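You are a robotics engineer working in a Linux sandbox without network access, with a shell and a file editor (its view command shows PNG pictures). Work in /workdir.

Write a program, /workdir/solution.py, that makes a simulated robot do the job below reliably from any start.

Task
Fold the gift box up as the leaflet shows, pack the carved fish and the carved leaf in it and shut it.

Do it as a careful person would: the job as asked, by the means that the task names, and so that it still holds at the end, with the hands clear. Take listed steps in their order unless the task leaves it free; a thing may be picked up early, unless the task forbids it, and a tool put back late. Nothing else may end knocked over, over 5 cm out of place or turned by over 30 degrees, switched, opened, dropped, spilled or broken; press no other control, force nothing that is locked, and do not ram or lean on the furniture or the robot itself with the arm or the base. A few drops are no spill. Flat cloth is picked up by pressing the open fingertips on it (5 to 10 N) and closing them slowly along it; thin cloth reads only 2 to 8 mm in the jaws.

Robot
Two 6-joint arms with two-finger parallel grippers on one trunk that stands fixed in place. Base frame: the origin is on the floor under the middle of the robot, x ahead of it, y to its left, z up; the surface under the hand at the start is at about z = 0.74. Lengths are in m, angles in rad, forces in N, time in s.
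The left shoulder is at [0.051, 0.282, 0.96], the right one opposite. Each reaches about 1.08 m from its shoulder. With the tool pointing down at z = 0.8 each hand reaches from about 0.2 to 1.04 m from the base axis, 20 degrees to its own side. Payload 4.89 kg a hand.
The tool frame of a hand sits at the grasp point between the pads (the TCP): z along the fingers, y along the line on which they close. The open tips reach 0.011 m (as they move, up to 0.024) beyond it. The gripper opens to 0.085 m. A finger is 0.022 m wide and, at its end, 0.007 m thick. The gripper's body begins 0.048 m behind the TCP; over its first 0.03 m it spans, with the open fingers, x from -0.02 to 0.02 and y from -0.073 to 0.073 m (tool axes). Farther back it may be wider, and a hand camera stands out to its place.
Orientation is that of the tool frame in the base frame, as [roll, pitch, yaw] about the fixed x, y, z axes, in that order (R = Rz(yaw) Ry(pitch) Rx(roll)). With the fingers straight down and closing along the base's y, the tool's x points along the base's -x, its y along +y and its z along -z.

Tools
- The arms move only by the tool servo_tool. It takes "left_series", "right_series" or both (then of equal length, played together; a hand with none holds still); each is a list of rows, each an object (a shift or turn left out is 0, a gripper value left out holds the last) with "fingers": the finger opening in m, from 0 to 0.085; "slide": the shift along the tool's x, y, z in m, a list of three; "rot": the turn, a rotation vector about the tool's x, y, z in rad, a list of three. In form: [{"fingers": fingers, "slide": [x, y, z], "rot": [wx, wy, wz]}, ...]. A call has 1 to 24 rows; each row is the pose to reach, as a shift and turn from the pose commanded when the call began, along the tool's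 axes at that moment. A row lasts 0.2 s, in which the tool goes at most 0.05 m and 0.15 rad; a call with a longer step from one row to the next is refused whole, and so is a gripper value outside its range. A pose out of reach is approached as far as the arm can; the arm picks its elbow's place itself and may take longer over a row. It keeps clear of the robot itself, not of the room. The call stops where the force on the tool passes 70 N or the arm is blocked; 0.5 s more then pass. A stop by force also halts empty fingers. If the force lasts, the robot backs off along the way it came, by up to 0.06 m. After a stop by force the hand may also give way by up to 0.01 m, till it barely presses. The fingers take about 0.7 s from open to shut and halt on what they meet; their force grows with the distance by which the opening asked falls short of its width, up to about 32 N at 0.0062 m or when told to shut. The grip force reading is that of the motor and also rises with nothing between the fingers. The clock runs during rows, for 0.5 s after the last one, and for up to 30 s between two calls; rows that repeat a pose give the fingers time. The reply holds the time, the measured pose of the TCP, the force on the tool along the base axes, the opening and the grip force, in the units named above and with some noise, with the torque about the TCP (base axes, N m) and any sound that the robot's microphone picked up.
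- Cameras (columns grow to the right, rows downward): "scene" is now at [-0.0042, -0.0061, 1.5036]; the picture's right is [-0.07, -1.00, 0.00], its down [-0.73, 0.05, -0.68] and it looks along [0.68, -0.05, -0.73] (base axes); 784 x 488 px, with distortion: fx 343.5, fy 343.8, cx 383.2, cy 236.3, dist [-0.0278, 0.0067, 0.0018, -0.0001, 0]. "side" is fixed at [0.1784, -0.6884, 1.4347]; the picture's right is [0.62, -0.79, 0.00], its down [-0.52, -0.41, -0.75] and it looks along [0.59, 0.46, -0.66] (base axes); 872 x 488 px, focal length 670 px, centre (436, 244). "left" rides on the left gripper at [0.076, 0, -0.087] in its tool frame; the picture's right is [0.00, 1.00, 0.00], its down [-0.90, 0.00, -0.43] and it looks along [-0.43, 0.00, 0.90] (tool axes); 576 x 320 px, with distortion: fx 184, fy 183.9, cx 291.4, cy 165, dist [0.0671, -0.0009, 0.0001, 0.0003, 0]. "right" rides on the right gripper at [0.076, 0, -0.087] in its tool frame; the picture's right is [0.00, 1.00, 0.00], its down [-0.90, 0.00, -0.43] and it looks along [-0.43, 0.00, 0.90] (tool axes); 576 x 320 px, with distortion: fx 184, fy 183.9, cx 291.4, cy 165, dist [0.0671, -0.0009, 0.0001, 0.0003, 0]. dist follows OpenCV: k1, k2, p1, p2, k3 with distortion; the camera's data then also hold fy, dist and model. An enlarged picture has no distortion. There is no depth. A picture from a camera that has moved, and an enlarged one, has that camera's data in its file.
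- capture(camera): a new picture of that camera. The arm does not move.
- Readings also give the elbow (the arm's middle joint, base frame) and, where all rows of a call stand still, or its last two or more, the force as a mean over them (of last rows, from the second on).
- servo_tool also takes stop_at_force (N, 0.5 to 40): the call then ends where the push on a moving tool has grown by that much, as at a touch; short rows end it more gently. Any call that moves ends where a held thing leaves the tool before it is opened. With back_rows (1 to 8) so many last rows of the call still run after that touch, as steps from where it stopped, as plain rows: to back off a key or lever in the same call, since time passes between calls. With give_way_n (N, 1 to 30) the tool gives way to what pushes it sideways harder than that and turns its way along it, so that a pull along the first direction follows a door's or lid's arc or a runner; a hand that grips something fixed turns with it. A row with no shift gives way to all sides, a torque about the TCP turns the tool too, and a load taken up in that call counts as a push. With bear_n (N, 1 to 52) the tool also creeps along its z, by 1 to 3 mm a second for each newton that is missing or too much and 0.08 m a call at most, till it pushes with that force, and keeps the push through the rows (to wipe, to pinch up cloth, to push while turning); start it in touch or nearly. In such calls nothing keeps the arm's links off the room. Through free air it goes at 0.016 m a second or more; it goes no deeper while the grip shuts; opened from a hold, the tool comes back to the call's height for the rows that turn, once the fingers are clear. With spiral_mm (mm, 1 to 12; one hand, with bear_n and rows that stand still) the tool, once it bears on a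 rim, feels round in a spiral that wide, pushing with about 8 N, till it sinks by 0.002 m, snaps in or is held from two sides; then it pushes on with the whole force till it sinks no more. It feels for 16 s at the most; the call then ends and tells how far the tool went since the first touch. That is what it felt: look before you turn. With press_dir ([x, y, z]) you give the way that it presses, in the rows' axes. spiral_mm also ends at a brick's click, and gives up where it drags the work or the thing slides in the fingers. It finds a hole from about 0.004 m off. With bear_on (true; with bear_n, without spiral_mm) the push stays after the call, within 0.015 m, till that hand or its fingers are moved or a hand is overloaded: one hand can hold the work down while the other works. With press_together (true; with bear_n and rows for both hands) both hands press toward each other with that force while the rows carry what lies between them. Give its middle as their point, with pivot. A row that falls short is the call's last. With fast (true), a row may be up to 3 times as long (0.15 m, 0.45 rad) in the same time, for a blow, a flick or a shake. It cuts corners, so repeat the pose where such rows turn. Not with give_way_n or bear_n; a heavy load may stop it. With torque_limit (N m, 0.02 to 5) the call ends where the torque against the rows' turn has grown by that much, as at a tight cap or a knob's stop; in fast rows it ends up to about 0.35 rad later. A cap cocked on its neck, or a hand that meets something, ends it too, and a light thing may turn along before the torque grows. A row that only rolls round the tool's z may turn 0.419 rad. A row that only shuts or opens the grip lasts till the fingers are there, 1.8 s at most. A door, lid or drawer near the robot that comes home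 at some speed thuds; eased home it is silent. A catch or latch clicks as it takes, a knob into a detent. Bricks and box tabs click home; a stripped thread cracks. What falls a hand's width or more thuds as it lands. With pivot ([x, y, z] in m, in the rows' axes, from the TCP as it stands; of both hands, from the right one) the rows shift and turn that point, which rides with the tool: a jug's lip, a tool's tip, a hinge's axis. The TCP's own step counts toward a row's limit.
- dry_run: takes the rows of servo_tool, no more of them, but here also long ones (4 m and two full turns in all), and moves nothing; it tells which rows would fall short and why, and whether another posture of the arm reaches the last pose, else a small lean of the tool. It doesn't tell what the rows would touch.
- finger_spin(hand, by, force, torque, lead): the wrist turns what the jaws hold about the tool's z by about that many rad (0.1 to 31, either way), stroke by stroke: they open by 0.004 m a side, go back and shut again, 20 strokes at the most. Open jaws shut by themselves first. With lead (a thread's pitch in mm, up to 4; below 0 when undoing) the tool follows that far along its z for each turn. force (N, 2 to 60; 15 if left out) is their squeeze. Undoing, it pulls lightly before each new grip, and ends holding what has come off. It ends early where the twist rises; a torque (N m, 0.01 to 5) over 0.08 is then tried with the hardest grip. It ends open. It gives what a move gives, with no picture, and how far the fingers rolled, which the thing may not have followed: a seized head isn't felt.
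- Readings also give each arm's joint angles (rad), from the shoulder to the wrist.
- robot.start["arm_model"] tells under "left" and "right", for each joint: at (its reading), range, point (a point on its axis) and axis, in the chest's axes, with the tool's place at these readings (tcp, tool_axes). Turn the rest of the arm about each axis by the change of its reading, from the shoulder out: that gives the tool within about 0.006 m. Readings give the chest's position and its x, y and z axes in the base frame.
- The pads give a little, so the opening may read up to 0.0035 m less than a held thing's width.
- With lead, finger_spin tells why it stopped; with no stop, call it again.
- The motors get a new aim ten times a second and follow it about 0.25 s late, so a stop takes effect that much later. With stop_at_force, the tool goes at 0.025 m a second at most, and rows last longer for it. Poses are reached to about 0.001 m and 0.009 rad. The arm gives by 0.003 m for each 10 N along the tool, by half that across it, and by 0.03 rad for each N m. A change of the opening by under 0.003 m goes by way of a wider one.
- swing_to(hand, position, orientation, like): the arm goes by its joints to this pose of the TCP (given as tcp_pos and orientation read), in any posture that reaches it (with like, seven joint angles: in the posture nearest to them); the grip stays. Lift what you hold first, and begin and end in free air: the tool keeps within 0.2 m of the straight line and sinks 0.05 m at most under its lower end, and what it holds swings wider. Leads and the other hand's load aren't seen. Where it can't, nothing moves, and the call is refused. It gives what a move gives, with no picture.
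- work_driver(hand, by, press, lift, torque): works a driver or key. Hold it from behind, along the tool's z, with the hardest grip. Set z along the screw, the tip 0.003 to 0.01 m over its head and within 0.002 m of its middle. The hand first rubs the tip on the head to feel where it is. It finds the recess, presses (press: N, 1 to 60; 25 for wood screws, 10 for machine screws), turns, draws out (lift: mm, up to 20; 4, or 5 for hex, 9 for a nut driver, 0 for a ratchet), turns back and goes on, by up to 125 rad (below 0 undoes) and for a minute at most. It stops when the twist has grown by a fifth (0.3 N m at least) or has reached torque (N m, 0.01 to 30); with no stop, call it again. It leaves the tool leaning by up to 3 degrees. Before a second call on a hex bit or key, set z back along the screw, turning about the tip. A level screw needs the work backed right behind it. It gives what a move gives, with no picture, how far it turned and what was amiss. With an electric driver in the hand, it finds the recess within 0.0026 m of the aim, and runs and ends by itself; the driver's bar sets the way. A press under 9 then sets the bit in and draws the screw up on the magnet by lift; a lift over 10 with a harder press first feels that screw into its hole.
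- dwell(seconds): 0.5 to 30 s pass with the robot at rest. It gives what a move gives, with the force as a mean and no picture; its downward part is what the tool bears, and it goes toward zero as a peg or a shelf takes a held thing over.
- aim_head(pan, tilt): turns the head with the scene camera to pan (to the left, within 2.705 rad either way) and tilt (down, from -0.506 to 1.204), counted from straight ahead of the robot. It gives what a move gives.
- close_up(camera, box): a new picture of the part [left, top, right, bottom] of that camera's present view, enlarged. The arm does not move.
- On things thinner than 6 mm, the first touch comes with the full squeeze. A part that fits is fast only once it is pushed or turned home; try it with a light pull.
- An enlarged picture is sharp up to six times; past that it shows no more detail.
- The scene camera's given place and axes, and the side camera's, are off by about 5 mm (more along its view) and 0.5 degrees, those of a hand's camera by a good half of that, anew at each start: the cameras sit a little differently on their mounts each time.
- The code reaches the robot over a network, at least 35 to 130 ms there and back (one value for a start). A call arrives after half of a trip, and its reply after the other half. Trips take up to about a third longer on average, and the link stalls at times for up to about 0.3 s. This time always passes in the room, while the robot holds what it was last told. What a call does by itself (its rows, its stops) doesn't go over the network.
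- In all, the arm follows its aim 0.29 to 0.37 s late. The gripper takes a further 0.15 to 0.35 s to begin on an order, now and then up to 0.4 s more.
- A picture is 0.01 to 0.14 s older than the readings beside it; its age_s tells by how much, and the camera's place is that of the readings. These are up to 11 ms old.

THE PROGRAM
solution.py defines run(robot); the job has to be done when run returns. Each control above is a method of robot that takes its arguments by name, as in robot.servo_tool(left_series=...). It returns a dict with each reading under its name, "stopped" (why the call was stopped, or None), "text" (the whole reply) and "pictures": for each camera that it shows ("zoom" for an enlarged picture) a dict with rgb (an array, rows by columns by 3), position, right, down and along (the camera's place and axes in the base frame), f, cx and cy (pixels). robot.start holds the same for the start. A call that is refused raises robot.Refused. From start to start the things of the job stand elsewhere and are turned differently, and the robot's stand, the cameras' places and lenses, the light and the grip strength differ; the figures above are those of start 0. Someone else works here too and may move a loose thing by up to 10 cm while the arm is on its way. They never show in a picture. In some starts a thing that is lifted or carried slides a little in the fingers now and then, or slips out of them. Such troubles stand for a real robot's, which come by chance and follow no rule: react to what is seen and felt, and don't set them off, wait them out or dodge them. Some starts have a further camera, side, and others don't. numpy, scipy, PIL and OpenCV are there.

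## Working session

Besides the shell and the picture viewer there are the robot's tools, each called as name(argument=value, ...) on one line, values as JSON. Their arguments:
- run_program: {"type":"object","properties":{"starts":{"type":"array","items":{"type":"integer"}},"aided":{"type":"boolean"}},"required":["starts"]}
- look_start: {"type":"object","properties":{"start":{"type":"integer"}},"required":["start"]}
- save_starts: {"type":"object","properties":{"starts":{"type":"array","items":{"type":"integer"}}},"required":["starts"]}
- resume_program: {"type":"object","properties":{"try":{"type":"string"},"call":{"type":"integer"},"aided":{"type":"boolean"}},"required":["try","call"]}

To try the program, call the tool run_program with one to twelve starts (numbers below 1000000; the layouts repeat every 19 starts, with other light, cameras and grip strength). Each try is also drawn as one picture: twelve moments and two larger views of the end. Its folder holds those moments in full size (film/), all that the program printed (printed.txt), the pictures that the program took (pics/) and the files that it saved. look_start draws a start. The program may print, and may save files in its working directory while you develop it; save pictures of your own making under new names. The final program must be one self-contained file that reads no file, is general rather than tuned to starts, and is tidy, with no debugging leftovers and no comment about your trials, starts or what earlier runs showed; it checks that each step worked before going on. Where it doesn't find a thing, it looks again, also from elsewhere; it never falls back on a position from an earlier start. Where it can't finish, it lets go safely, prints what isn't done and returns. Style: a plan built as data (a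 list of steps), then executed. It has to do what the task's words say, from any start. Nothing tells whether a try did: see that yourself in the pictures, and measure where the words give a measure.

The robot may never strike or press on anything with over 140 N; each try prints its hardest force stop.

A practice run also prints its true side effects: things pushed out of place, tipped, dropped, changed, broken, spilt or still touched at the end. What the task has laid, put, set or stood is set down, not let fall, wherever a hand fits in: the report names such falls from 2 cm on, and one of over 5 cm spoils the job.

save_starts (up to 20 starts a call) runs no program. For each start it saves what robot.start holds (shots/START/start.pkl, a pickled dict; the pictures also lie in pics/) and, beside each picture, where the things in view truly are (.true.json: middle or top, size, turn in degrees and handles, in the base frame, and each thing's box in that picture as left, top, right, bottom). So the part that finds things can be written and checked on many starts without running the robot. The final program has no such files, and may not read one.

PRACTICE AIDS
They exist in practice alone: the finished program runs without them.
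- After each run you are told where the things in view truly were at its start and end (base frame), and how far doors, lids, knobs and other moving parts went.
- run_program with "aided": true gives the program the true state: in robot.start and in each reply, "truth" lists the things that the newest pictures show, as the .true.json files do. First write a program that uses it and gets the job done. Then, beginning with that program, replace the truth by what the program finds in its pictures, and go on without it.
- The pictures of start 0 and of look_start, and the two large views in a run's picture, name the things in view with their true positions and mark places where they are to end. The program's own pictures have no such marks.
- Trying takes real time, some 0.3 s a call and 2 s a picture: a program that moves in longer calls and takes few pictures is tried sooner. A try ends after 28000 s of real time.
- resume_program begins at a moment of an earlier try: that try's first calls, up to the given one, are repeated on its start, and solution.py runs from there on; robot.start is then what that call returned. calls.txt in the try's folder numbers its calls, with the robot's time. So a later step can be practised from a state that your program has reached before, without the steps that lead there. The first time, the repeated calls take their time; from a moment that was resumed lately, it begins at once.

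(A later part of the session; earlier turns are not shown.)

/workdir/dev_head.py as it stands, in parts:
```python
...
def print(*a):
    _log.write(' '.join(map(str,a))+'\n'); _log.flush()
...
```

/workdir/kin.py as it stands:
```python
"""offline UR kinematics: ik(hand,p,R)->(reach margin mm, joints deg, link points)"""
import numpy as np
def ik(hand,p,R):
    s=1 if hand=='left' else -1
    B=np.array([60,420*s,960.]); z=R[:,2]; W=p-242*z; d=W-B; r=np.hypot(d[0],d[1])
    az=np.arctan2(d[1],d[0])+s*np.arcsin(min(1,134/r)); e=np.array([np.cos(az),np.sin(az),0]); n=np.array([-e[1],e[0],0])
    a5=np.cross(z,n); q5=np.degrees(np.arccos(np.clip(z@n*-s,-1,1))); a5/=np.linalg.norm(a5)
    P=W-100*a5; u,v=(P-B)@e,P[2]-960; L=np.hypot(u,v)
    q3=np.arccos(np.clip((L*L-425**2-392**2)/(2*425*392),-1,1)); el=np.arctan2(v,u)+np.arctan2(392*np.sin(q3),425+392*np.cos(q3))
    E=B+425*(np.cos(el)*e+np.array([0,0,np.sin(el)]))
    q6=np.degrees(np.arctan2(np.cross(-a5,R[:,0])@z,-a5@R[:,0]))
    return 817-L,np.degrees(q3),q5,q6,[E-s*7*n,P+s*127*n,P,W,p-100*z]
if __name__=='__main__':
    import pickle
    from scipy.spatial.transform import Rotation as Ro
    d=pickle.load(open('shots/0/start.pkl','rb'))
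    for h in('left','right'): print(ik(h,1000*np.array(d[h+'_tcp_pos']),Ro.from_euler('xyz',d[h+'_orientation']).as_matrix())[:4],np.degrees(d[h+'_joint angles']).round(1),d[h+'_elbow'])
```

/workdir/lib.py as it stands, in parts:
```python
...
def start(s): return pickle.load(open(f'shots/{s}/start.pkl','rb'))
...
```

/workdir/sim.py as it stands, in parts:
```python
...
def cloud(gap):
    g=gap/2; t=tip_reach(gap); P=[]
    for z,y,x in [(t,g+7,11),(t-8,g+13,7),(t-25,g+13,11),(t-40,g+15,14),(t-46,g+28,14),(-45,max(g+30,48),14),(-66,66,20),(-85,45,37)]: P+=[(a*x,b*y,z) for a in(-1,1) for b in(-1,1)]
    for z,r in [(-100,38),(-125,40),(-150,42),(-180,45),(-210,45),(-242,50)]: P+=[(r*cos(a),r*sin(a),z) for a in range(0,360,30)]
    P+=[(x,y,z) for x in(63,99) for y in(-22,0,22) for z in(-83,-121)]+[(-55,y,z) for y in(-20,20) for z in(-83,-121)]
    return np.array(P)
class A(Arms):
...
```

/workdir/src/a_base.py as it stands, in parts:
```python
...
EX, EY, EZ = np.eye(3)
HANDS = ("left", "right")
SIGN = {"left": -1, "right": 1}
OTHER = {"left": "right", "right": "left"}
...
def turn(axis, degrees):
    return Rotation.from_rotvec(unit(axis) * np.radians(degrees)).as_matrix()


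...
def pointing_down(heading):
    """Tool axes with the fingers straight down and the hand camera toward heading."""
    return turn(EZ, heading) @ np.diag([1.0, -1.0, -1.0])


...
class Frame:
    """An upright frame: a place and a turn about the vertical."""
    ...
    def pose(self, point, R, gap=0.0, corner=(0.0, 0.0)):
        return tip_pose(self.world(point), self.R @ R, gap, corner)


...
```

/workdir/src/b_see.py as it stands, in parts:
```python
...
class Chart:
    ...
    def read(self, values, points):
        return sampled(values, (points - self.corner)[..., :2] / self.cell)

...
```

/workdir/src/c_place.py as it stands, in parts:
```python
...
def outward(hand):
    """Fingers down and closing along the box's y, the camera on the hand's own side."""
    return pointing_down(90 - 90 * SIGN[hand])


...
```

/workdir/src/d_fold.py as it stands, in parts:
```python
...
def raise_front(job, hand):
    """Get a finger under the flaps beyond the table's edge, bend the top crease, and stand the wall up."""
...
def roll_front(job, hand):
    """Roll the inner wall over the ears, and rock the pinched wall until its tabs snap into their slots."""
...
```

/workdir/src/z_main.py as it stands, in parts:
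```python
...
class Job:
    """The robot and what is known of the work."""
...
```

run_program(starts=[1,13,6,12], aided=true)

```text
start 1: the program ran to its end; ended at 193 s after 97 calls; force stops 0; side effects: none; picture: runs/034_start1/film.png
truly, at the start (base frame, m): gift box middle [0.817, -0.163, 0.741], turned -31.0 degrees; carved fish middle [0.633, 0.214, 0.758], turned -175.0 degrees; gift box inside top [0.817, -0.162, 0.743], turned -31.0 degrees; carved leaf middle [0.641, 0.13, 0.758], turned -175.0 degrees; order board middle [0.636, 0.172, 0.744], turned -175.0 degrees; gift box left front ear middle [0.676, -0.186, 0.741], turned to -0.0 degrees (shut 90.0, open 0.0); duster middle [0.686, 0.349, 0.758], its own corners [[0.747, 0.411, 0.741], [0.788, 0.293, 0.753], [0.56, 0.288, 0.741], [0.644, 0.456, 0.741]], 34% lying open; gift box inner wall middle [0.745, -0.284, 0.741], turned to 0.0 degrees (shut 90.0, open 0.0); gift box wall top middle [0.758, -0.262, 0.741], turned to -0.0 degrees (shut 90.0, open 0.0); gift box front wall middle [0.771, -0.24, 0.741], turned to -0.0 degrees (shut 90.0, open 0.0); gift box left side middle [0.723, -0.107, 0.741], turned to 0.0 degrees (shut 90.0, open 0.0); gift box left back ear middle [0.768, -0.031, 0.741], turned to 0.0 degrees (shut 90.0, open 0.0); gift box right front ear middle [0.863, -0.298, 0.741], turned to -0.0 degrees (shut 90.0, open 0.0); gift box back wall middle [0.862, -0.086, 0.741], turned to -0.0 degrees (shut 90.0, open 0.0); gift box right side middle [0.91, -0.219, 0.741], turned to 0.0 degrees (shut 90.0, open 0.0); gift box left lid wing middle [0.822, 0.039, 0.741], turned to 0.0 degrees (shut 90.0, open 0.0)
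truly, at the end (base frame, m): gift box middle [0.62, -0.099, 0.741], turned -90.0 degrees; carved fish middle [0.633, 0.214, 0.758], turned -175.0 degrees; gift box inside top [0.622, -0.099, 0.743], turned -90.0 degrees; carved leaf middle [0.641, 0.13, 0.758], turned -175.0 degrees; gift box right back ear middle [0.683, -0.162, 0.766], turned to 91.9 degrees (shut 90.0, open 0.0); gift box left back ear middle [0.683, -0.036, 0.766], turned to 92.0 degrees (shut 90.0, open 0.0); gift box back wall middle [0.71, -0.099, 0.742], turned to 0.1 degrees (shut 90.0, open 0.0); gift box right side middle [0.62, -0.187, 0.764], turned to 85.6 degrees (shut 90.0, open 0.0); gift box left side middle [0.621, -0.011, 0.764], turned to 85.4 degrees (shut 90.0, open 0.0); gift box right front ear middle [0.554, -0.159, 0.766], turned to 84.5 degrees (shut 90.0, open 0.0); gift box left front ear middle [0.555, -0.039, 0.766], turned to 84.4 degrees (shut 90.0, open 0.0); gift box front wall middle [0.531, -0.099, 0.742], turned to 0.0 degrees (shut 90.0, open 0.0); gift box lid middle [0.794, -0.099, 0.742], turned to -0.1 degrees (shut 90.0, open 0.0); gift box wall top middle [0.505, -0.099, 0.742], turned to 0.0 degrees (shut 90.0, open 0.0); gift box right lid wing middle [0.796, -0.198, 0.742], turned to 0.0 degrees (shut 90.0, open 0.0); gift box left lid wing middle [0.797, 0.0, 0.742], turned to 0.0 degrees (shut 90.0, open 0.0)
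truly, parts that move: gift box left front ear turns from 90 (shut) to 0 (open) degrees: -0 at the start, -78.8 to 157.5 on the way, 84.4 at the end; gift box inner wall turns from 90 (shut) to 0 (open) degrees: 0 at the start, 0 to 0 on the way, 0 at the end; gift box wall top turns from 90 (shut) to 0 (open) degrees: -0 at the start, -0 to -0 on the way, 0 at the end; gift box front wall turns from 90 (shut) to 0 (open) degrees: -0 at the start, -0 to -0 on the way, 0 at the end; gift box left side turns from 90 (shut) to 0 (open) degrees: 0 at the start, -0.1 to 161.3 on the way, 85.4 at the end; gift box left back ear turns from 90 (shut) to 0 (open) degrees: 0 at the start, -78.9 to 172 on the way, 92 at the end; gift box right front ear turns from 90 (shut) to 0 (open) degrees: -0 at the start, -78.9 to 157.2 on the way, 84.5 at the end; gift box back wall turns from 90 (shut) to 0 (open) degrees: -0 at the start, -0.1 to 0.3 on the way, 0.1 at the end

start 13: the program ran to its end; ended at 280 s after 144 calls; force stops 0; side effects: none; picture: runs/034_start13/film.png
truly, at the start (base frame, m): gift box middle [0.581, -0.143, 0.741], turned -110.0 degrees; carved fish middle [0.552, 0.091, 0.758], turned -51.0 degrees; gift box inside top [0.582, -0.144, 0.743], turned -110.0 degrees; carved leaf middle [0.617, 0.145, 0.758], turned -51.0 degrees; gift box right lid wing middle [0.712, -0.297, 0.741], turned to 0.0 degrees (shut 90.0, open 0.0); gift box right back ear middle [0.626, -0.276, 0.741], turned to 0.0 degrees (shut 90.0, open 0.0); gift box lid middle [0.743, -0.203, 0.741], turned to -0.0 degrees (shut 90.0, open 0.0); gift box back wall middle [0.664, -0.174, 0.741], turned to -0.0 degrees (shut 90.0, open 0.0); gift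 box lid flap middle [0.818, -0.23, 0.741], turned to 0.0 degrees (shut 90.0, open 0.0); gift box right side middle [0.543, -0.246, 0.741], turned to 0.0 degrees (shut 90.0, open 0.0); gift box left lid wing middle [0.78, -0.111, 0.741], turned to 0.0 degrees (shut 90.0, open 0.0); orange t-shirt middle [0.791, 0.327, 0.783], its own corners (two of the hem, then the upper outer ends) [[0.8, 0.233, 0.744], [0.774, 0.337, 0.742], [0.919, 0.247, 0.752], [0.725, 0.263, 0.741]], the middle of its top edge [0.824, 0.437, 0.744], 12% lying open; box leaflet middle [0.886, -0.507, 0.873], turned -77.0 degrees; gift box left back ear middle [0.701, -0.072, 0.741], turned to 0.0 degrees (shut 90.0, open 0.0); duster middle [0.586, 0.349, 0.758], its own corners [[0.647, 0.412, 0.741], [0.688, 0.293, 0.753], [0.46, 0.288, 0.741], [0.544, 0.456, 0.741]], 34% lying open; gift box right front ear middle [0.457, -0.214, 0.741], turned to -0.0 degrees (shut 90.0, open 0.0)
truly, at the end (base frame, m): gift box middle [0.521, -0.16, 0.741], turned -96.0 degrees; carved fish middle [0.556, 0.079, 0.758], turned -45.0 degrees; gift box inside top [0.522, -0.16, 0.743], turned -96.0 degrees; carved leaf middle [0.617, 0.145, 0.758], turned -51.0 degrees; gift box left side middle [0.53, -0.073, 0.764], turned to 89.0 degrees (shut 90.0, open 0.0); gift box left back ear middle [0.59, -0.106, 0.764], turned to 90.1 degrees (shut 90.0, open 0.0); gift box left front ear middle [0.464, -0.095, 0.765], turned to 89.6 degrees (shut 90.0, open 0.0); order board middle [0.585, 0.118, 0.744], turned -51.0 degrees; gift box left lid wing middle [0.679, -0.083, 0.815], turned to 43.3 degrees (shut 90.0, open 0.0); gift box wall top middle [0.458, -0.153, 0.787], turned to 86.1 degrees (shut 90.0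, open 0.0); gift box inner wall middle [0.461, -0.153, 0.765], turned to 92.9 degrees (shut 90.0, open 0.0); gift box front wall middle [0.454, -0.152, 0.764], turned to 89.4 degrees (shut 90.0, open 0.0); gift box back wall middle [0.605, -0.169, 0.755], turned to 35.8 degrees (shut 90.0, open 0.0); gift box lid middle [0.673, -0.177, 0.804], turned to -0.3 degrees (shut 90.0, open 0.0); gift box right back ear middle [0.576, -0.228, 0.764], turned to 92.8 degrees (shut 90.0, open 0.0); gift box right front ear middle [0.451, -0.211, 0.765], turned to 89.6 degrees (shut 90.0, open 0.0)
truly, parts that move: gift box right lid wing turns from 90 (shut) to 0 (open) degrees: 0 at the start, -0.6 to 87.1 on the way, 43.3 at the end; gift box right back ear turns from 90 (shut) to 0 (open) degrees: 0 at the start, -78.9 to 172 on the way, 92.8 at the end; gift box lid turns from 90 (shut) to 0 (open) degrees: -0 at the start, -0.3 to 11.4 on the way, -0.3 at the end; gift box back wall turns from 90 (shut) to 0 (open) degrees: -0 at the start, -1.2 to 81.3 on the way, 35.8 at the end; gift box lid flap turns from 90 (shut) to 0 (open) degrees: 0 at the start, 0 to 120.1 on the way, 61 at the end; gift box right side turns from 90 (shut) to 0 (open) degrees: 0 at the start, 0 to 161.5 on the way, 89 at the end; gift box left lid wing turns from 90 (shut) to 0 (open) degrees: 0 at the start, -0.4 to 86.9 on the way, 43.3 at the end; gift box left back ear turns from 90 (shut) to 0 (open) degrees: 0 at the start, -78.8 to 172 on the way, 90.1 at the end

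start 6: the program ran to its end; ended at 191 s after 96 calls; force stops 0; side effects: none; picture: runs/034_start6/film.png
truly, at the start (base frame, m): gift box middle [0.78, -0.177, 0.741], turned -86.0 degrees; carved fish middle [0.623, 0.059, 0.758], turned -6.0 degrees; gift box inside top [0.782, -0.177, 0.743], turned -86.0 degrees; carved leaf middle [0.631, 0.143, 0.758], turned -6.0 degrees; duster middle [0.686, 0.349, 0.758], its own corners [[0.747, 0.412, 0.741], [0.788, 0.293, 0.753], [0.56, 0.288, 0.741], [0.644, 0.456, 0.741]], 34% lying open; order board middle [0.628, 0.101, 0.744], turned -6.0 degrees; gift box right front ear middle [0.696, -0.292, 0.741], turned to -0.0 degrees (shut 90.0, open 0.0); gift box inner wall middle [0.64, -0.187, 0.741], turned to 0.0 degrees (shut 90.0, open 0.0); gift box wall top middle [0.665, -0.185, 0.741], turned to -0.0 degrees (shut 90.0, open 0.0); gift box front wall middle [0.691, -0.183, 0.741], turned to -0.0 degrees (shut 90.0, open 0.0); gift box right side middle [0.788, -0.286, 0.741], turned to 0.0 degrees (shut 90.0, open 0.0); orange t-shirt middle [0.891, 0.327, 0.783], its own corners (two of the hem, then the upper outer ends) [[0.9, 0.233, 0.744], [0.874, 0.337, 0.742], [1.019, 0.247, 0.752], [0.825, 0.263, 0.741]], the middle of its top edge [0.924, 0.437, 0.744], 12% lying open; gift box left front ear middle [0.681, -0.074, 0.741], turned to -0.0 degrees (shut 90.0, open 0.0); gift box right back ear middle [0.876, -0.279, 0.741], turned to 0.0 degrees (shut 90.0, open 0.0); gift box back wall middle [0.869, -0.17, 0.741], turned to -0.0 degrees (shut 90.0, open 0.0); gift box left side middle [0.772, -0.068, 0.741], turned to 0.0 degrees (shut 90.0, open 0.0)
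truly, at the end (base frame, m): gift box middle [0.622, -0.191, 0.741], turned -90.0 degrees; carved fish middle [0.623, 0.059, 0.758], turned -6.0 degrees; gift box inside top [0.624, -0.191, 0.743], turned -90.0 degrees; carved leaf middle [0.631, 0.143, 0.758], turned -6.0 degrees; gift box left back ear middle [0.684, -0.128, 0.766], turned to 93.0 degrees (shut 90.0, open 0.0); gift box right back ear middle [0.683, -0.254, 0.766], turned to 93.9 degrees (shut 90.0, open 0.0); gift box back wall middle [0.711, -0.191, 0.742], turned to 0.1 degrees (shut 90.0, open 0.0); gift box left side middle [0.622, -0.102, 0.764], turned to 84.6 degrees (shut 90.0, open 0.0); gift box right side middle [0.622, -0.279, 0.764], turned to 85.3 degrees (shut 90.0, open 0.0); gift box left front ear middle [0.558, -0.13, 0.767], turned to 87.0 degrees (shut 90.0, open 0.0); gift box right front ear middle [0.557, -0.251, 0.766], turned to 86.8 degrees (shut 90.0, open 0.0); gift box front wall middle [0.533, -0.191, 0.742], turned to 0.0 degrees (shut 90.0, open 0.0); gift box lid middle [0.795, -0.192, 0.742], turned to -0.1 degrees (shut 90.0, open 0.0); gift box wall top middle [0.507, -0.19, 0.742], turned to -0.0 degrees (shut 90.0, open 0.0); gift box left lid wing middle [0.798, -0.093, 0.742], turned to 0.0 degrees (shut 90.0, open 0.0); gift box right lid wing middle [0.798, -0.29, 0.742], turned to 0.0 degrees (shut 90.0, open 0.0)
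truly, parts that move: gift box right front ear turns from 90 (shut) to 0 (open) degrees: -0 at the start, -78.9 to 159.3 on the way, 86.8 at the end; gift box inner wall turns from 90 (shut) to 0 (open) degrees: 0 at the start, 0 to 0 on the way, -0 at the end; gift box wall top turns from 90 (shut) to 0 (open) degrees: -0 at the start, -0 to -0 on the way, -0 at the end; gift box front wall turns from 90 (shut) to 0 (open) degrees: -0 at the start, -0.1 to 0.1 on the way, 0 at the end; gift box right side turns from 90 (shut) to 0 (open) degrees: 0 at the start, 0 to 161.3 on the way, 85.3 at the end; gift box left front ear turns from 90 (shut) to 0 (open) degrees: -0 at the start, -78.8 to 159.2 on the way, 87 at the end; gift box right back ear turns from 90 (shut) to 0 (open) degrees: 0 at the start, -78.8 to 172 on the way, 93.9 at the end; gift box back wall turns from 90 (shut) to 0 (open) degrees: -0 at the start, -0.2 to 0.2 on the way, 0.1 at the end

start 12: the program ran to its end; ended at 405 s after 200 calls; force stops 0; side effects: none; picture: runs/034_start12/film.png
truly, at the start (base frame, m): gift box middle [0.692, -0.074, 0.741], turned 140.0 degrees; carved fish middle [0.708, 0.32, 0.758], turned 111.0 degrees; gift box inside top [0.691, -0.075, 0.743], turned 140.0 degrees; carved leaf middle [0.63, 0.288, 0.758], turned 111.0 degrees; gift box left back ear middle [0.718, -0.212, 0.741], turned to 0.0 degrees (shut 90.0, open 0.0); gift box left lid wing middle [0.654, -0.272, 0.741], turned to 0.0 degrees (shut 90.0, open 0.0); duster middle [0.686, 0.499, 0.758], its own corners [[0.747, 0.561, 0.741], [0.788, 0.443, 0.753], [0.56, 0.438, 0.741], [0.644, 0.606, 0.741]], 34% lying open; gift box back wall middle [0.635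, -0.142, 0.741], turned to -0.0 degrees (shut 90.0, open 0.0); gift box lid middle [0.58, -0.206, 0.741], turned to -0.0 degrees (shut 90.0, open 0.0); gift box left side middle [0.776, -0.144, 0.741], turned to -0.0 degrees (shut 90.0, open 0.0); order board middle [0.668, 0.305, 0.744], turned 111.0 degrees; gift box lid flap middle [0.529, -0.267, 0.741], turned to 0.0 degrees (shut 90.0, open 0.0); orange t-shirt middle [0.891, 0.477, 0.783], its own corners (two of the hem, then the upper outer ends) [[0.9, 0.383, 0.744], [0.874, 0.487, 0.742], [1.019, 0.397, 0.752], [0.825, 0.412, 0.741]], the middle of its top edge [0.924, 0.587, 0.744], 12% lying open; gift box right lid wing middle [0.503, -0.144, 0.741], turned to 0.0 degrees (shut 90.0, open 0.0); gift box right back ear middle [0.552, -0.071, 0.741], turned to 0.0 degrees (shut 90.0, open 0.0); gift box left front ear middle [0.835, -0.074, 0.741], turned to -0.0 degrees (shut 90.0, open 0.0)
truly, at the end (base frame, m): gift box middle [0.631, -0.03, 0.741], turned -91.0 degrees; carved fish middle [0.627, -0.065, 0.752], turned 150.0 degrees; gift box inside top [0.633, -0.03, 0.743], turned -91.0 degrees; carved leaf middle [0.634, 0.005, 0.752], turned 150.0 degrees; duster middle [0.686, 0.499, 0.758], its own corners [[0.747, 0.561, 0.741], [0.788, 0.443, 0.753], [0.56, 0.438, 0.741], [0.644, 0.606, 0.741]], 34% lying open; order board middle [0.668, 0.305, 0.744], turned 111.0 degrees; gift box right side middle [0.629, -0.117, 0.764], turned to 89.1 degrees (shut 90.0, open 0.0); gift box right lid wing middle [0.631, -0.113, 0.769], turned to 87.4 degrees (shut 90.0, open 0.0); gift box right front ear middle [0.566, -0.087, 0.764], turned to 89.6 degrees (shut 90.0, open 0.0)
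truly, parts that move: gift box left back ear turns from 90 (shut) to 0 (open) degrees: 0 at the start, -78.9 to 172 on the way, 91.5 at the end; gift box left lid wing turns from 90 (shut) to 0 (open) degrees: 0 at the start, -0.9 to 103 on the way, 87.4 at the end; gift box back wall turns from 90 (shut) to 0 (open) degrees: -0 at the start, -1.1 to 90.6 on the way, 90.6 at the end; gift box lid turns from 90 (shut) to 0 (open) degrees: -0 at the start, -0.3 to 89.7 on the way, 89.7 at the end; gift box left side turns from 90 (shut) to 0 (open) degrees: -0 at the start, -0.1 to 161.6 on the way, 89.1 at the end; gift box lid flap turns from 90 (shut) to 0 (open) degrees: 0 at the start, 0 to 119.5 on the way, 90.6 at the end; gift box right lid wing turns from 90 (shut) to 0 (open) degrees: 0 at the start, -0.2 to 97.3 on the way, 87.4 at the end; gift box right back ear turns from 90 (shut) to 0 (open) degrees: 0 at the start, -78.4 to 172 on the way, 91.6 at the end
```

```bash
cd /workdir; for d in $(ls -d runs/034*); do echo "## $d"; grep -E '>>' $d/log.txt | cut -c1-200; tail -7 $d/log.txt | sed -E "s/ +/ /g" | cut -c1-230; done
```

```text
## runs/034_start1
   >> 76 ['left hand out of reach, approached as far as the arm can: row 9 (row 9: the arm would meet the other arm; short by 0.007 m and 0.122 rad)']
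   >> 81 ['left hand out of reach, approached as far as the arm can: row 7 (row 7: the arm would meet the other arm; short by 0.011 m and 0.14 rad)']
[86 182s] lean 14: l tip[-63. -81.2 124.8] F[ 0.6 -0.9 -0.4] g0.0 box[-0.5 0.3 1. ] 0.2/0 LS85 RS86
[87 183s] lean -5: l tip[-63. -81.1 123.2] F[0.4 0. 0.5] g0.0 box[-0.5 0.3 1. ] 0.2/0 LS85 RS86
[91 190s] seated: l tip[-85.1 -78.3 149.3] F[-0. -0. -0.2] g0.1 box[-0.5 0.3 1. ] 0.2/0 LS85 RS86
FAILED roll the front wall over and lock its tabs StepFailed('the tabs did not click into their slots') require(arms.heard.count("click") >= 2, "the tabs did not click into their slots")
[93 192s] failed: l tip[-100.5 -47. 231.3] F[ 0. -1. 0.4] g0.1 r tip[-0.2 26.1 75.7] F[-0.1 -0. -0.3] g0.0 box[-0.5 -0.7 1. ] 0.2/0 LS85 RS86
Not done: roll the front wall over and lock its tabs the tabs did not click into their slots
[95 192s] end: box[-0.5 -0.7 1. ] 0.2/0 LS85 RS86
## runs/034_start12
   >> 95 ['stopped in row 19 (left hand): the held thing left the tool; the commanded pose is now the measured one']
   >> 101 ['heard: click, click']
   >> 155 ["stopped in row 4 (left hand): the force on the tool changed by as much as was asked; the commanded pose now lies on the row's line, as far along as the tool got"]
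   >> 171 ["stopped in row 4 (left hand): the force on the tool changed by as much as was asked; the commanded pose now lies on the row's line, as far along as the tool got"]
[193 396s] 11: l tip[ -0.3 -59.6 52.9] F[-0.1 -3. -0.6] g0.0 r tip[ 0.3 32.6 51.7] F[1.2 3. 4.4] g86.4 box[-0.5 6.3 1. ] 0.2/0 BW91 LID76 FLAP103 LW87 RW87
[195 400s] shut: l tip[ -0.3 -107.4 94.6] F[ 0. 0.1 -0.1] g0.0 r tip[ 0. 29.1 41. ] F[-0. 0.6 3.8] g86.1 box[-1.5 3.3 1. ] 0.2/0 BW91 LID90 FLAP91 LW87 RW87
[196 401s] free: l tip[ -0.2 -107.4 94.6] F[-0.2 0.1 0.1] g0.0 r tip[ 1.6 38.9 116.5] F[ 0.3 -0.1 0.5] g85.2 box[-1.5 3.3 1. ] 0.2/0 BW91 LID90 FLAP91 LW87 RW87
[198 405s] locate 1005 d[-0.8 1.4] 0.1: box[-1.5 3.3 1. ] 0.2/0 RW87
[198 405s] check lid 28117 0: box[-0.7 1.9 1. ] 0.1/0 RW87
[198 405s] == 17 tuck the flap in and shut the lid (611): box[-0.7 1.9 1. ] 0.1/0 RW87
[198 405s] end: box[-0.7 1.9 1. ] 0.1/0 RW87
## runs/034_start13
   >> 50 ['stopped in row 5 (right hand): the held thing left the tool; the commanded pose is now the measured one']
   >> 84 ['stopped in row 20 (left hand): the held thing left the tool; the commanded pose is now the measured one']
   >> 91 ['heard: click, click']
   >> 140 ['stopped in row 7 (left hand): the held thing left the tool; the commanded pose is now the measured one']
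 see fish 0.93 [551.2 90.8 759. ] -50
[139 278s] gripped 9.0: l tip[-246.5 11.1 12.3] F[-0. -0.1 -0. ] g41.4 box[0.6 2.8 1. ] 0.5/0 BW36 LW43
 >> 140 ['stopped in row 7 (left hand): the held thing left the tool; the commanded pose is now the measured one']
FAILED pack the fish StepFailed('a move was stopped in row 7 (left hand): the held thing left the tool; the commanded pose is now the measured one') stow(job, hand, name, x)
[140 280s] failed: l tip[-155.9 8.1 62.6] F[0.6 0.1 0.1] g0.0 r tip[266.2 -18.1 247.3] F[ 0.3 0.6 -0.7] g85.0 box[0.6 2.8 1. ] 0.5/0 BW36 LW43
Not done: pack the fish a move was stopped in row 7 (left hand): the held thing left the tool; the commanded pose is now the measured one
[142 280s] end: box[0.6 2.8 1. ] 0.5/0 BW36 LW43
## runs/034_start6
   >> 75 ['left hand out of reach, approached as far as the arm can: row 7 (row 7: the arm would meet the other arm; short by 0.004 m and 0.07 rad)']
   >> 76 ['left hand out of reach, approached as far as the arm can: row 5 (row 5: the arm would meet the other arm; short by 0.009 m and 0.0 rad)']
   >> 77 ['left hand out of reach, approached as far as the arm can: row 1 (row 1: the arm would meet the other arm; short by 0.004 m and 0.0 rad)']
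   >> 79 ['left hand out of reach, approached as far as the arm can: row 3 (row 3: the arm would meet the other arm; short by 0.012 m and 0.0 rad)']
[85 180s] lean 14: l tip[-89.4 -62.1 54.9] F[ 0.6 -0.2 -0.3] g0.0 box[0.2 0.7 1. ] 0.6/0 LS85 RS85 LFE87 RFE87 LBE93 RBE94
[86 181s] lean -5: l tip[-89.1 -61.5 54.3] F[-1. 0.4 -0.2] g0.0 box[0.2 0.7 1. ] 0.6/0 LS85 RS85 LFE87 RFE87 LBE93 RBE94
[90 188s] seated: l tip[-97.7 -80.1 81.3] F[-0.1 0.1 0.2] g0.1 box[0.2 0.7 1. ] 0.6/0 LS85 RS85 LFE87 RFE87 LBE93 RBE94
FAILED roll the front wall over and lock its tabs StepFailed('the tabs did not click into their slots') require(arms.heard.count("click") >= 2, "the tabs did not click into their slots")
[92 191s] failed: l tip[-79.4 -97.6 165.3] F[-0.7 0.8 -0.3] g0.1 r tip[-0.7 26.8 74.8] F[0.5 0.5 0.6] g0.0 box[ 0.2 -0.3 1. ] 0.6/0 LS85 RS85
Not done: roll the front wall over and lock its tabs the tabs did not click into their slots
[94 191s] end: box[ 0.2 -0.3 1. ] 0.6/0 LS85 RS85
```

```bash
cd /workdir && cp -r src bak/src_034; grep -E '^\[(7[0-9]|80) ' runs/034_start1/log.txt runs/034_start6/log.txt | cut -c10-130; cat > arm2.py <<'E'
exec(open('sim.py').read().split('for s in map')[0])
d=start(0)
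def trial(x,y,hand,hold):
    global J,hold_floor
    J=Job.__new__(Job); J.arms=A(d); J.holder=None; J.folds={}; J.box=Frame((x,y,740),-90); o=OTHER[hand]
    J.arms.aim={hand:J.box.pose((SIGN[hand]*74,-85,70),pointing_down(-90),36),o:J.box.pose((SIGN[o]*40,0,70),turn(EY,25*SIGN[o])@outward(o))}
    hold_floor=lambda j,h,*a:HF(j,h,*hold)
    raise_front(J,hand); roll_front(J,hand); W={}
    for row,ln in J.arms.log[::2]:
        K={h:ik(h,row[h].p,row[h].R) for h in HANDS}; C={h:row[h].p+cloud(row[h].gap)@row[h].R.T for h in HANDS}
        L={h:np.concatenate([np.linspace(a,b,16) for a,b in zip(K[h][4],K[h][4][1:])]) for h in HANDS}
        dd,ii=cKDTree(L['left']).query(L['right']); j=dd.argmin()
        for k,v in (('arm',(round(dd[j]),ln[-3:],int(ii[j]//16),int(j//16))),('hh',(round(cKDTree(C['left']).query(C['right'])[0].min()),ln[-3:])),('hand-arm',(round(min(cKDTree(C[h]).query(L[OTHER[h]])[0].min() for h in HANDS)),ln[-3:])),('reach',(round(min(K[h][0] for h in HANDS)),))): W[k]=min(W.get(k,v),v)
    return W
HF=hold_floor
if __name__=='__main__':
  for a in [(620,-100,'left',(0,32,0,35)),(620,-190,'left',(0,32,0,35)),(620,-30,'left',(0,32,0,35)),(522,-160,'left',(0,32,0,35)),(616,-70,'right',(0,32,0,35))]: print(a,trial(*a))
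  for hold in [(0,32,15,32),(0,32,25,25),(0,32,30,15)]:
    for hand in HANDS:
      for p in [(620,-30),(620,-190),(570,-240),(522,-30)]: print(hold,hand,p,trial(*p,hand,hold))
E
python3 arm2.py
```

```text
start1/log.txt:[70 145s] locate 370 d[0.2 0.1] -0.1: box[-0.3 -0.9  1. ] 0.0/0 LS86 RS86 LFE84 RFE84 LBE92 RBE92
start1/log.txt:[70 145s] check left front ear 45816 1000: box[-0.5 -1.   1. ] 0.1/0 LS86 RS86 LFE84 RFE84 LBE92 RBE92
start1/log.txt:[70 145s] == 6 fold the left front ear in (264): box[-0.5 -1.   1. ] 0.1/0 LS86 RS86 LFE84 RFE84 LBE92 RBE
start1/log.txt:[74 153s] hold: r tip[-0.1 31.5 -0.4] F[ 1.6 -3.8 35.3] g0.0 box[-0.5 -3.   1. ] 0.1/0 LS86 RS86 LFE84 RFE
start1/log.txt:[75 153s] locate 285 d[-0.1 -2.3] -0.1: box[-0.5 -3.   1. ] 0.1/0 LS86 RS86 LFE84 RFE84 LBE92 RBE92
start1/log.txt:[77 159s] 20: l tip[ -45.3 -109.3   98.6] F[ 0.2 -0.6 -0.1] g48.7 box[-0.5 -0.7  1. ] 0.2/0 LS86 RS86 LFE8
start1/log.txt:[79 164s] 130: l tip[-78.1 -50.3 102. ] F[ 0.1  0.4 -0.1] g48.7 box[-0.5 -0.7  1. ] 0.2/0 LS85 RS86
start6/log.txt:[73 154s] hold: r tip[ 0.5 33.2 -0.4] F[ 1.5 -1.1 33.5] g0.0 box[ 0.6 -0.4  1. ] 0.5/0 LS85 RS85 LFE87 RFE
start6/log.txt:[74 154s] locate 305 d[ 0.4 -1.1] -0.2: box[ 0.6 -0.4  1. ] 0.5/0 LS85 RS85 LFE87 RFE87 LBE93 RBE94
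start6/log.txt:[76 158s] 20: l tip[ -56.6 -105.6   91.6] F[ 0.2  0.1 -0.8] g47.6 box[0.2 0.7 1. ] 0.6/0 LS85 RS85 LFE87 R
start6/log.txt:[78 162s] 130: l tip[-75.1 -84.1  89.8] F[-0.2 -0.1  0.1] g47.6 box[0.2 0.7 1. ] 0.6/0 LS85 RS85 LFE87 RFE
start6/log.txt:[80 166s] under: l tip[-73.8 -80.2  65.9] F[0.7 0.3 0. ] g85.0 box[0.2 0.7 1. ] 0.6/0 LS85 RS85 LFE87 RFE8
(620, -100, 'left', (0, 32, 0, 35)) {'arm': (143, '784', 3, 1), 'hh': (20, '778'), 'hand-arm': (82, '784'), 'reach': (94,)}
(620, -190, 'left', (0, 32, 0, 35)) {'arm': (140, '784', 3, 1), 'hh': (20, '778'), 'hand-arm': (82, '784'), 'reach': (125,)}
(620, -30, 'left', (0, 32, 0, 35)) {'arm': (146, '784', 3, 1), 'hh': (20, '778'), 'hand-arm': (82, '784'), 'reach': (65,)}
(522, -160, 'left', (0, 32, 0, 35)) {'arm': (142, '784', 3, 1), 'hh': (20, '778'), 'hand-arm': (82, '784'), 'reach': (207,)}
(616, -70, 'right', (0, 32, 0, 35)) {'arm': (152, '784', 1, 2), 'hh': (20, '778'), 'hand-arm': (82, '784'), 'reach': (19,)}
(0, 32, 15, 32) left (620, -30) {'arm': (153, '784', 3, 3), 'hh': (13, '778'), 'hand-arm': (78, '784'), 'reach': (111,)}
(0, 32, 15, 32) left (620, -190) {'arm': (142, '784', 3, 1), 'hh': (13, '778'), 'hand-arm': (78, '784'), 'reach': (135,)}
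(0, 32, 15, 32) left (570, -240) {'arm': (140, '784', 3, 1), 'hh': (13, '778'), 'hand-arm': (78, '784'), 'reach': (127,)}
(0, 32, 15, 32) left (522, -30) {'arm': (153, '784', 3, 3), 'hh': (13, '778'), 'hand-arm': (78, '784'), 'reach': (199,)}
(0, 32, 15, 32) right (620, -30) {'arm': (153, '784', 3, 3), 'hh': (13, '778'), 'hand-arm': (78, '784'), 'reach': (85,)}
(0, 32, 15, 32) right (620, -190) {'arm': (153, '784', 3, 3), 'hh': (13, '778'), 'hand-arm': (78, '784'), 'reach': (3,)}
(0, 32, 15, 32) right (570, -240) {'arm': (153, '784', 3, 3), 'hh': (13, '778'), 'hand-arm': (78, '784'), 'reach': (11,)}
(0, 32, 15, 32) right (522, -30) {'arm': (153, '784', 3, 3), 'hh': (13, '778'), 'hand-arm': (78, '784'), 'reach': (171,)}
(0, 32, 25, 25) left (620, -30) {'arm': (145, '784', 3, 3), 'hh': (7, '778'), 'hand-arm': (70, '784'), 'reach': (167,)}
(0, 32, 25, 25) left (620, -190) {'arm': (142, '784', 3, 1), 'hh': (7, '778'), 'hand-arm': (70, '784'), 'reach': (135,)}
(0, 32, 25, 25) left (570, -240) {'arm': (137, '784', 3, 1), 'hh': (7, '778'), 'hand-arm': (70, '784'), 'reach': (127,)}
(0, 32, 25, 25) left (522, -30) {'arm': (145, '784', 3, 3), 'hh': (7, '778'), 'hand-arm': (70, '784'), 'reach': (258,)}
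(0, 32, 25, 25) right (620, -30) {'arm': (145, '784', 3, 3), 'hh': (7, '778'), 'hand-arm': (70, '784'), 'reach': (144,)}
(0, 32, 25, 25) right (620, -190) {'arm': (145, '784', 3, 3), 'hh': (7, '778'), 'hand-arm': (70, '784'), 'reach': (64,)}
(0, 32, 25, 25) right (570, -240) {'arm': (145, '784', 3, 3), 'hh': (7, '778'), 'hand-arm': (70, '784'), 'reach': (74,)}
(0, 32, 25, 25) right (522, -30) {'arm': (145, '784', 3, 3), 'hh': (7, '778'), 'hand-arm': (70, '784'), 'reach': (232,)}
(0, 32, 30, 15) left (620, -30) {'arm': (132, '784', 3, 3), 'hh': (9, '778'), 'hand-arm': (63, '784'), 'reach': (222,)}
(0, 32, 30, 15) left (620, -190) {'arm': (132, '784', 3, 3), 'hh': (9, '778'), 'hand-arm': (63, '784'), 'reach': (135,)}
(0, 32, 30, 15) left (570, -240) {'arm': (131, '784', 3, 1), 'hh': (9, '778'), 'hand-arm': (63, '784'), 'reach': (127,)}
(0, 32, 30, 15) left (522, -30) {'arm': (132, '784', 3, 3), 'hh': (9, '778'), 'hand-arm': (63, '784'), 'reach': (313,)}
(0, 32, 30, 15) right (620, -30) {'arm': (132, '784', 3, 3), 'hh': (9, '778'), 'hand-arm': (63, '784'), 'reach': (199,)}
(0, 32, 30, 15) right (620, -190) {'arm': (132, '784', 3, 3), 'hh': (9, '778'), 'hand-arm': (63, '784'), 'reach': (115,)}
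(0, 32, 30, 15) right (570, -240) {'arm': (132, '784', 3, 3), 'hh': (9, '778'), 'hand-arm': (63, '784'), 'reach': (123,)}
(0, 32, 30, 15) right (522, -30) {'arm': (132, '784', 3, 3), 'hh': (9, '778'), 'hand-arm': (63, '784'), 'reach': (286,)}
```

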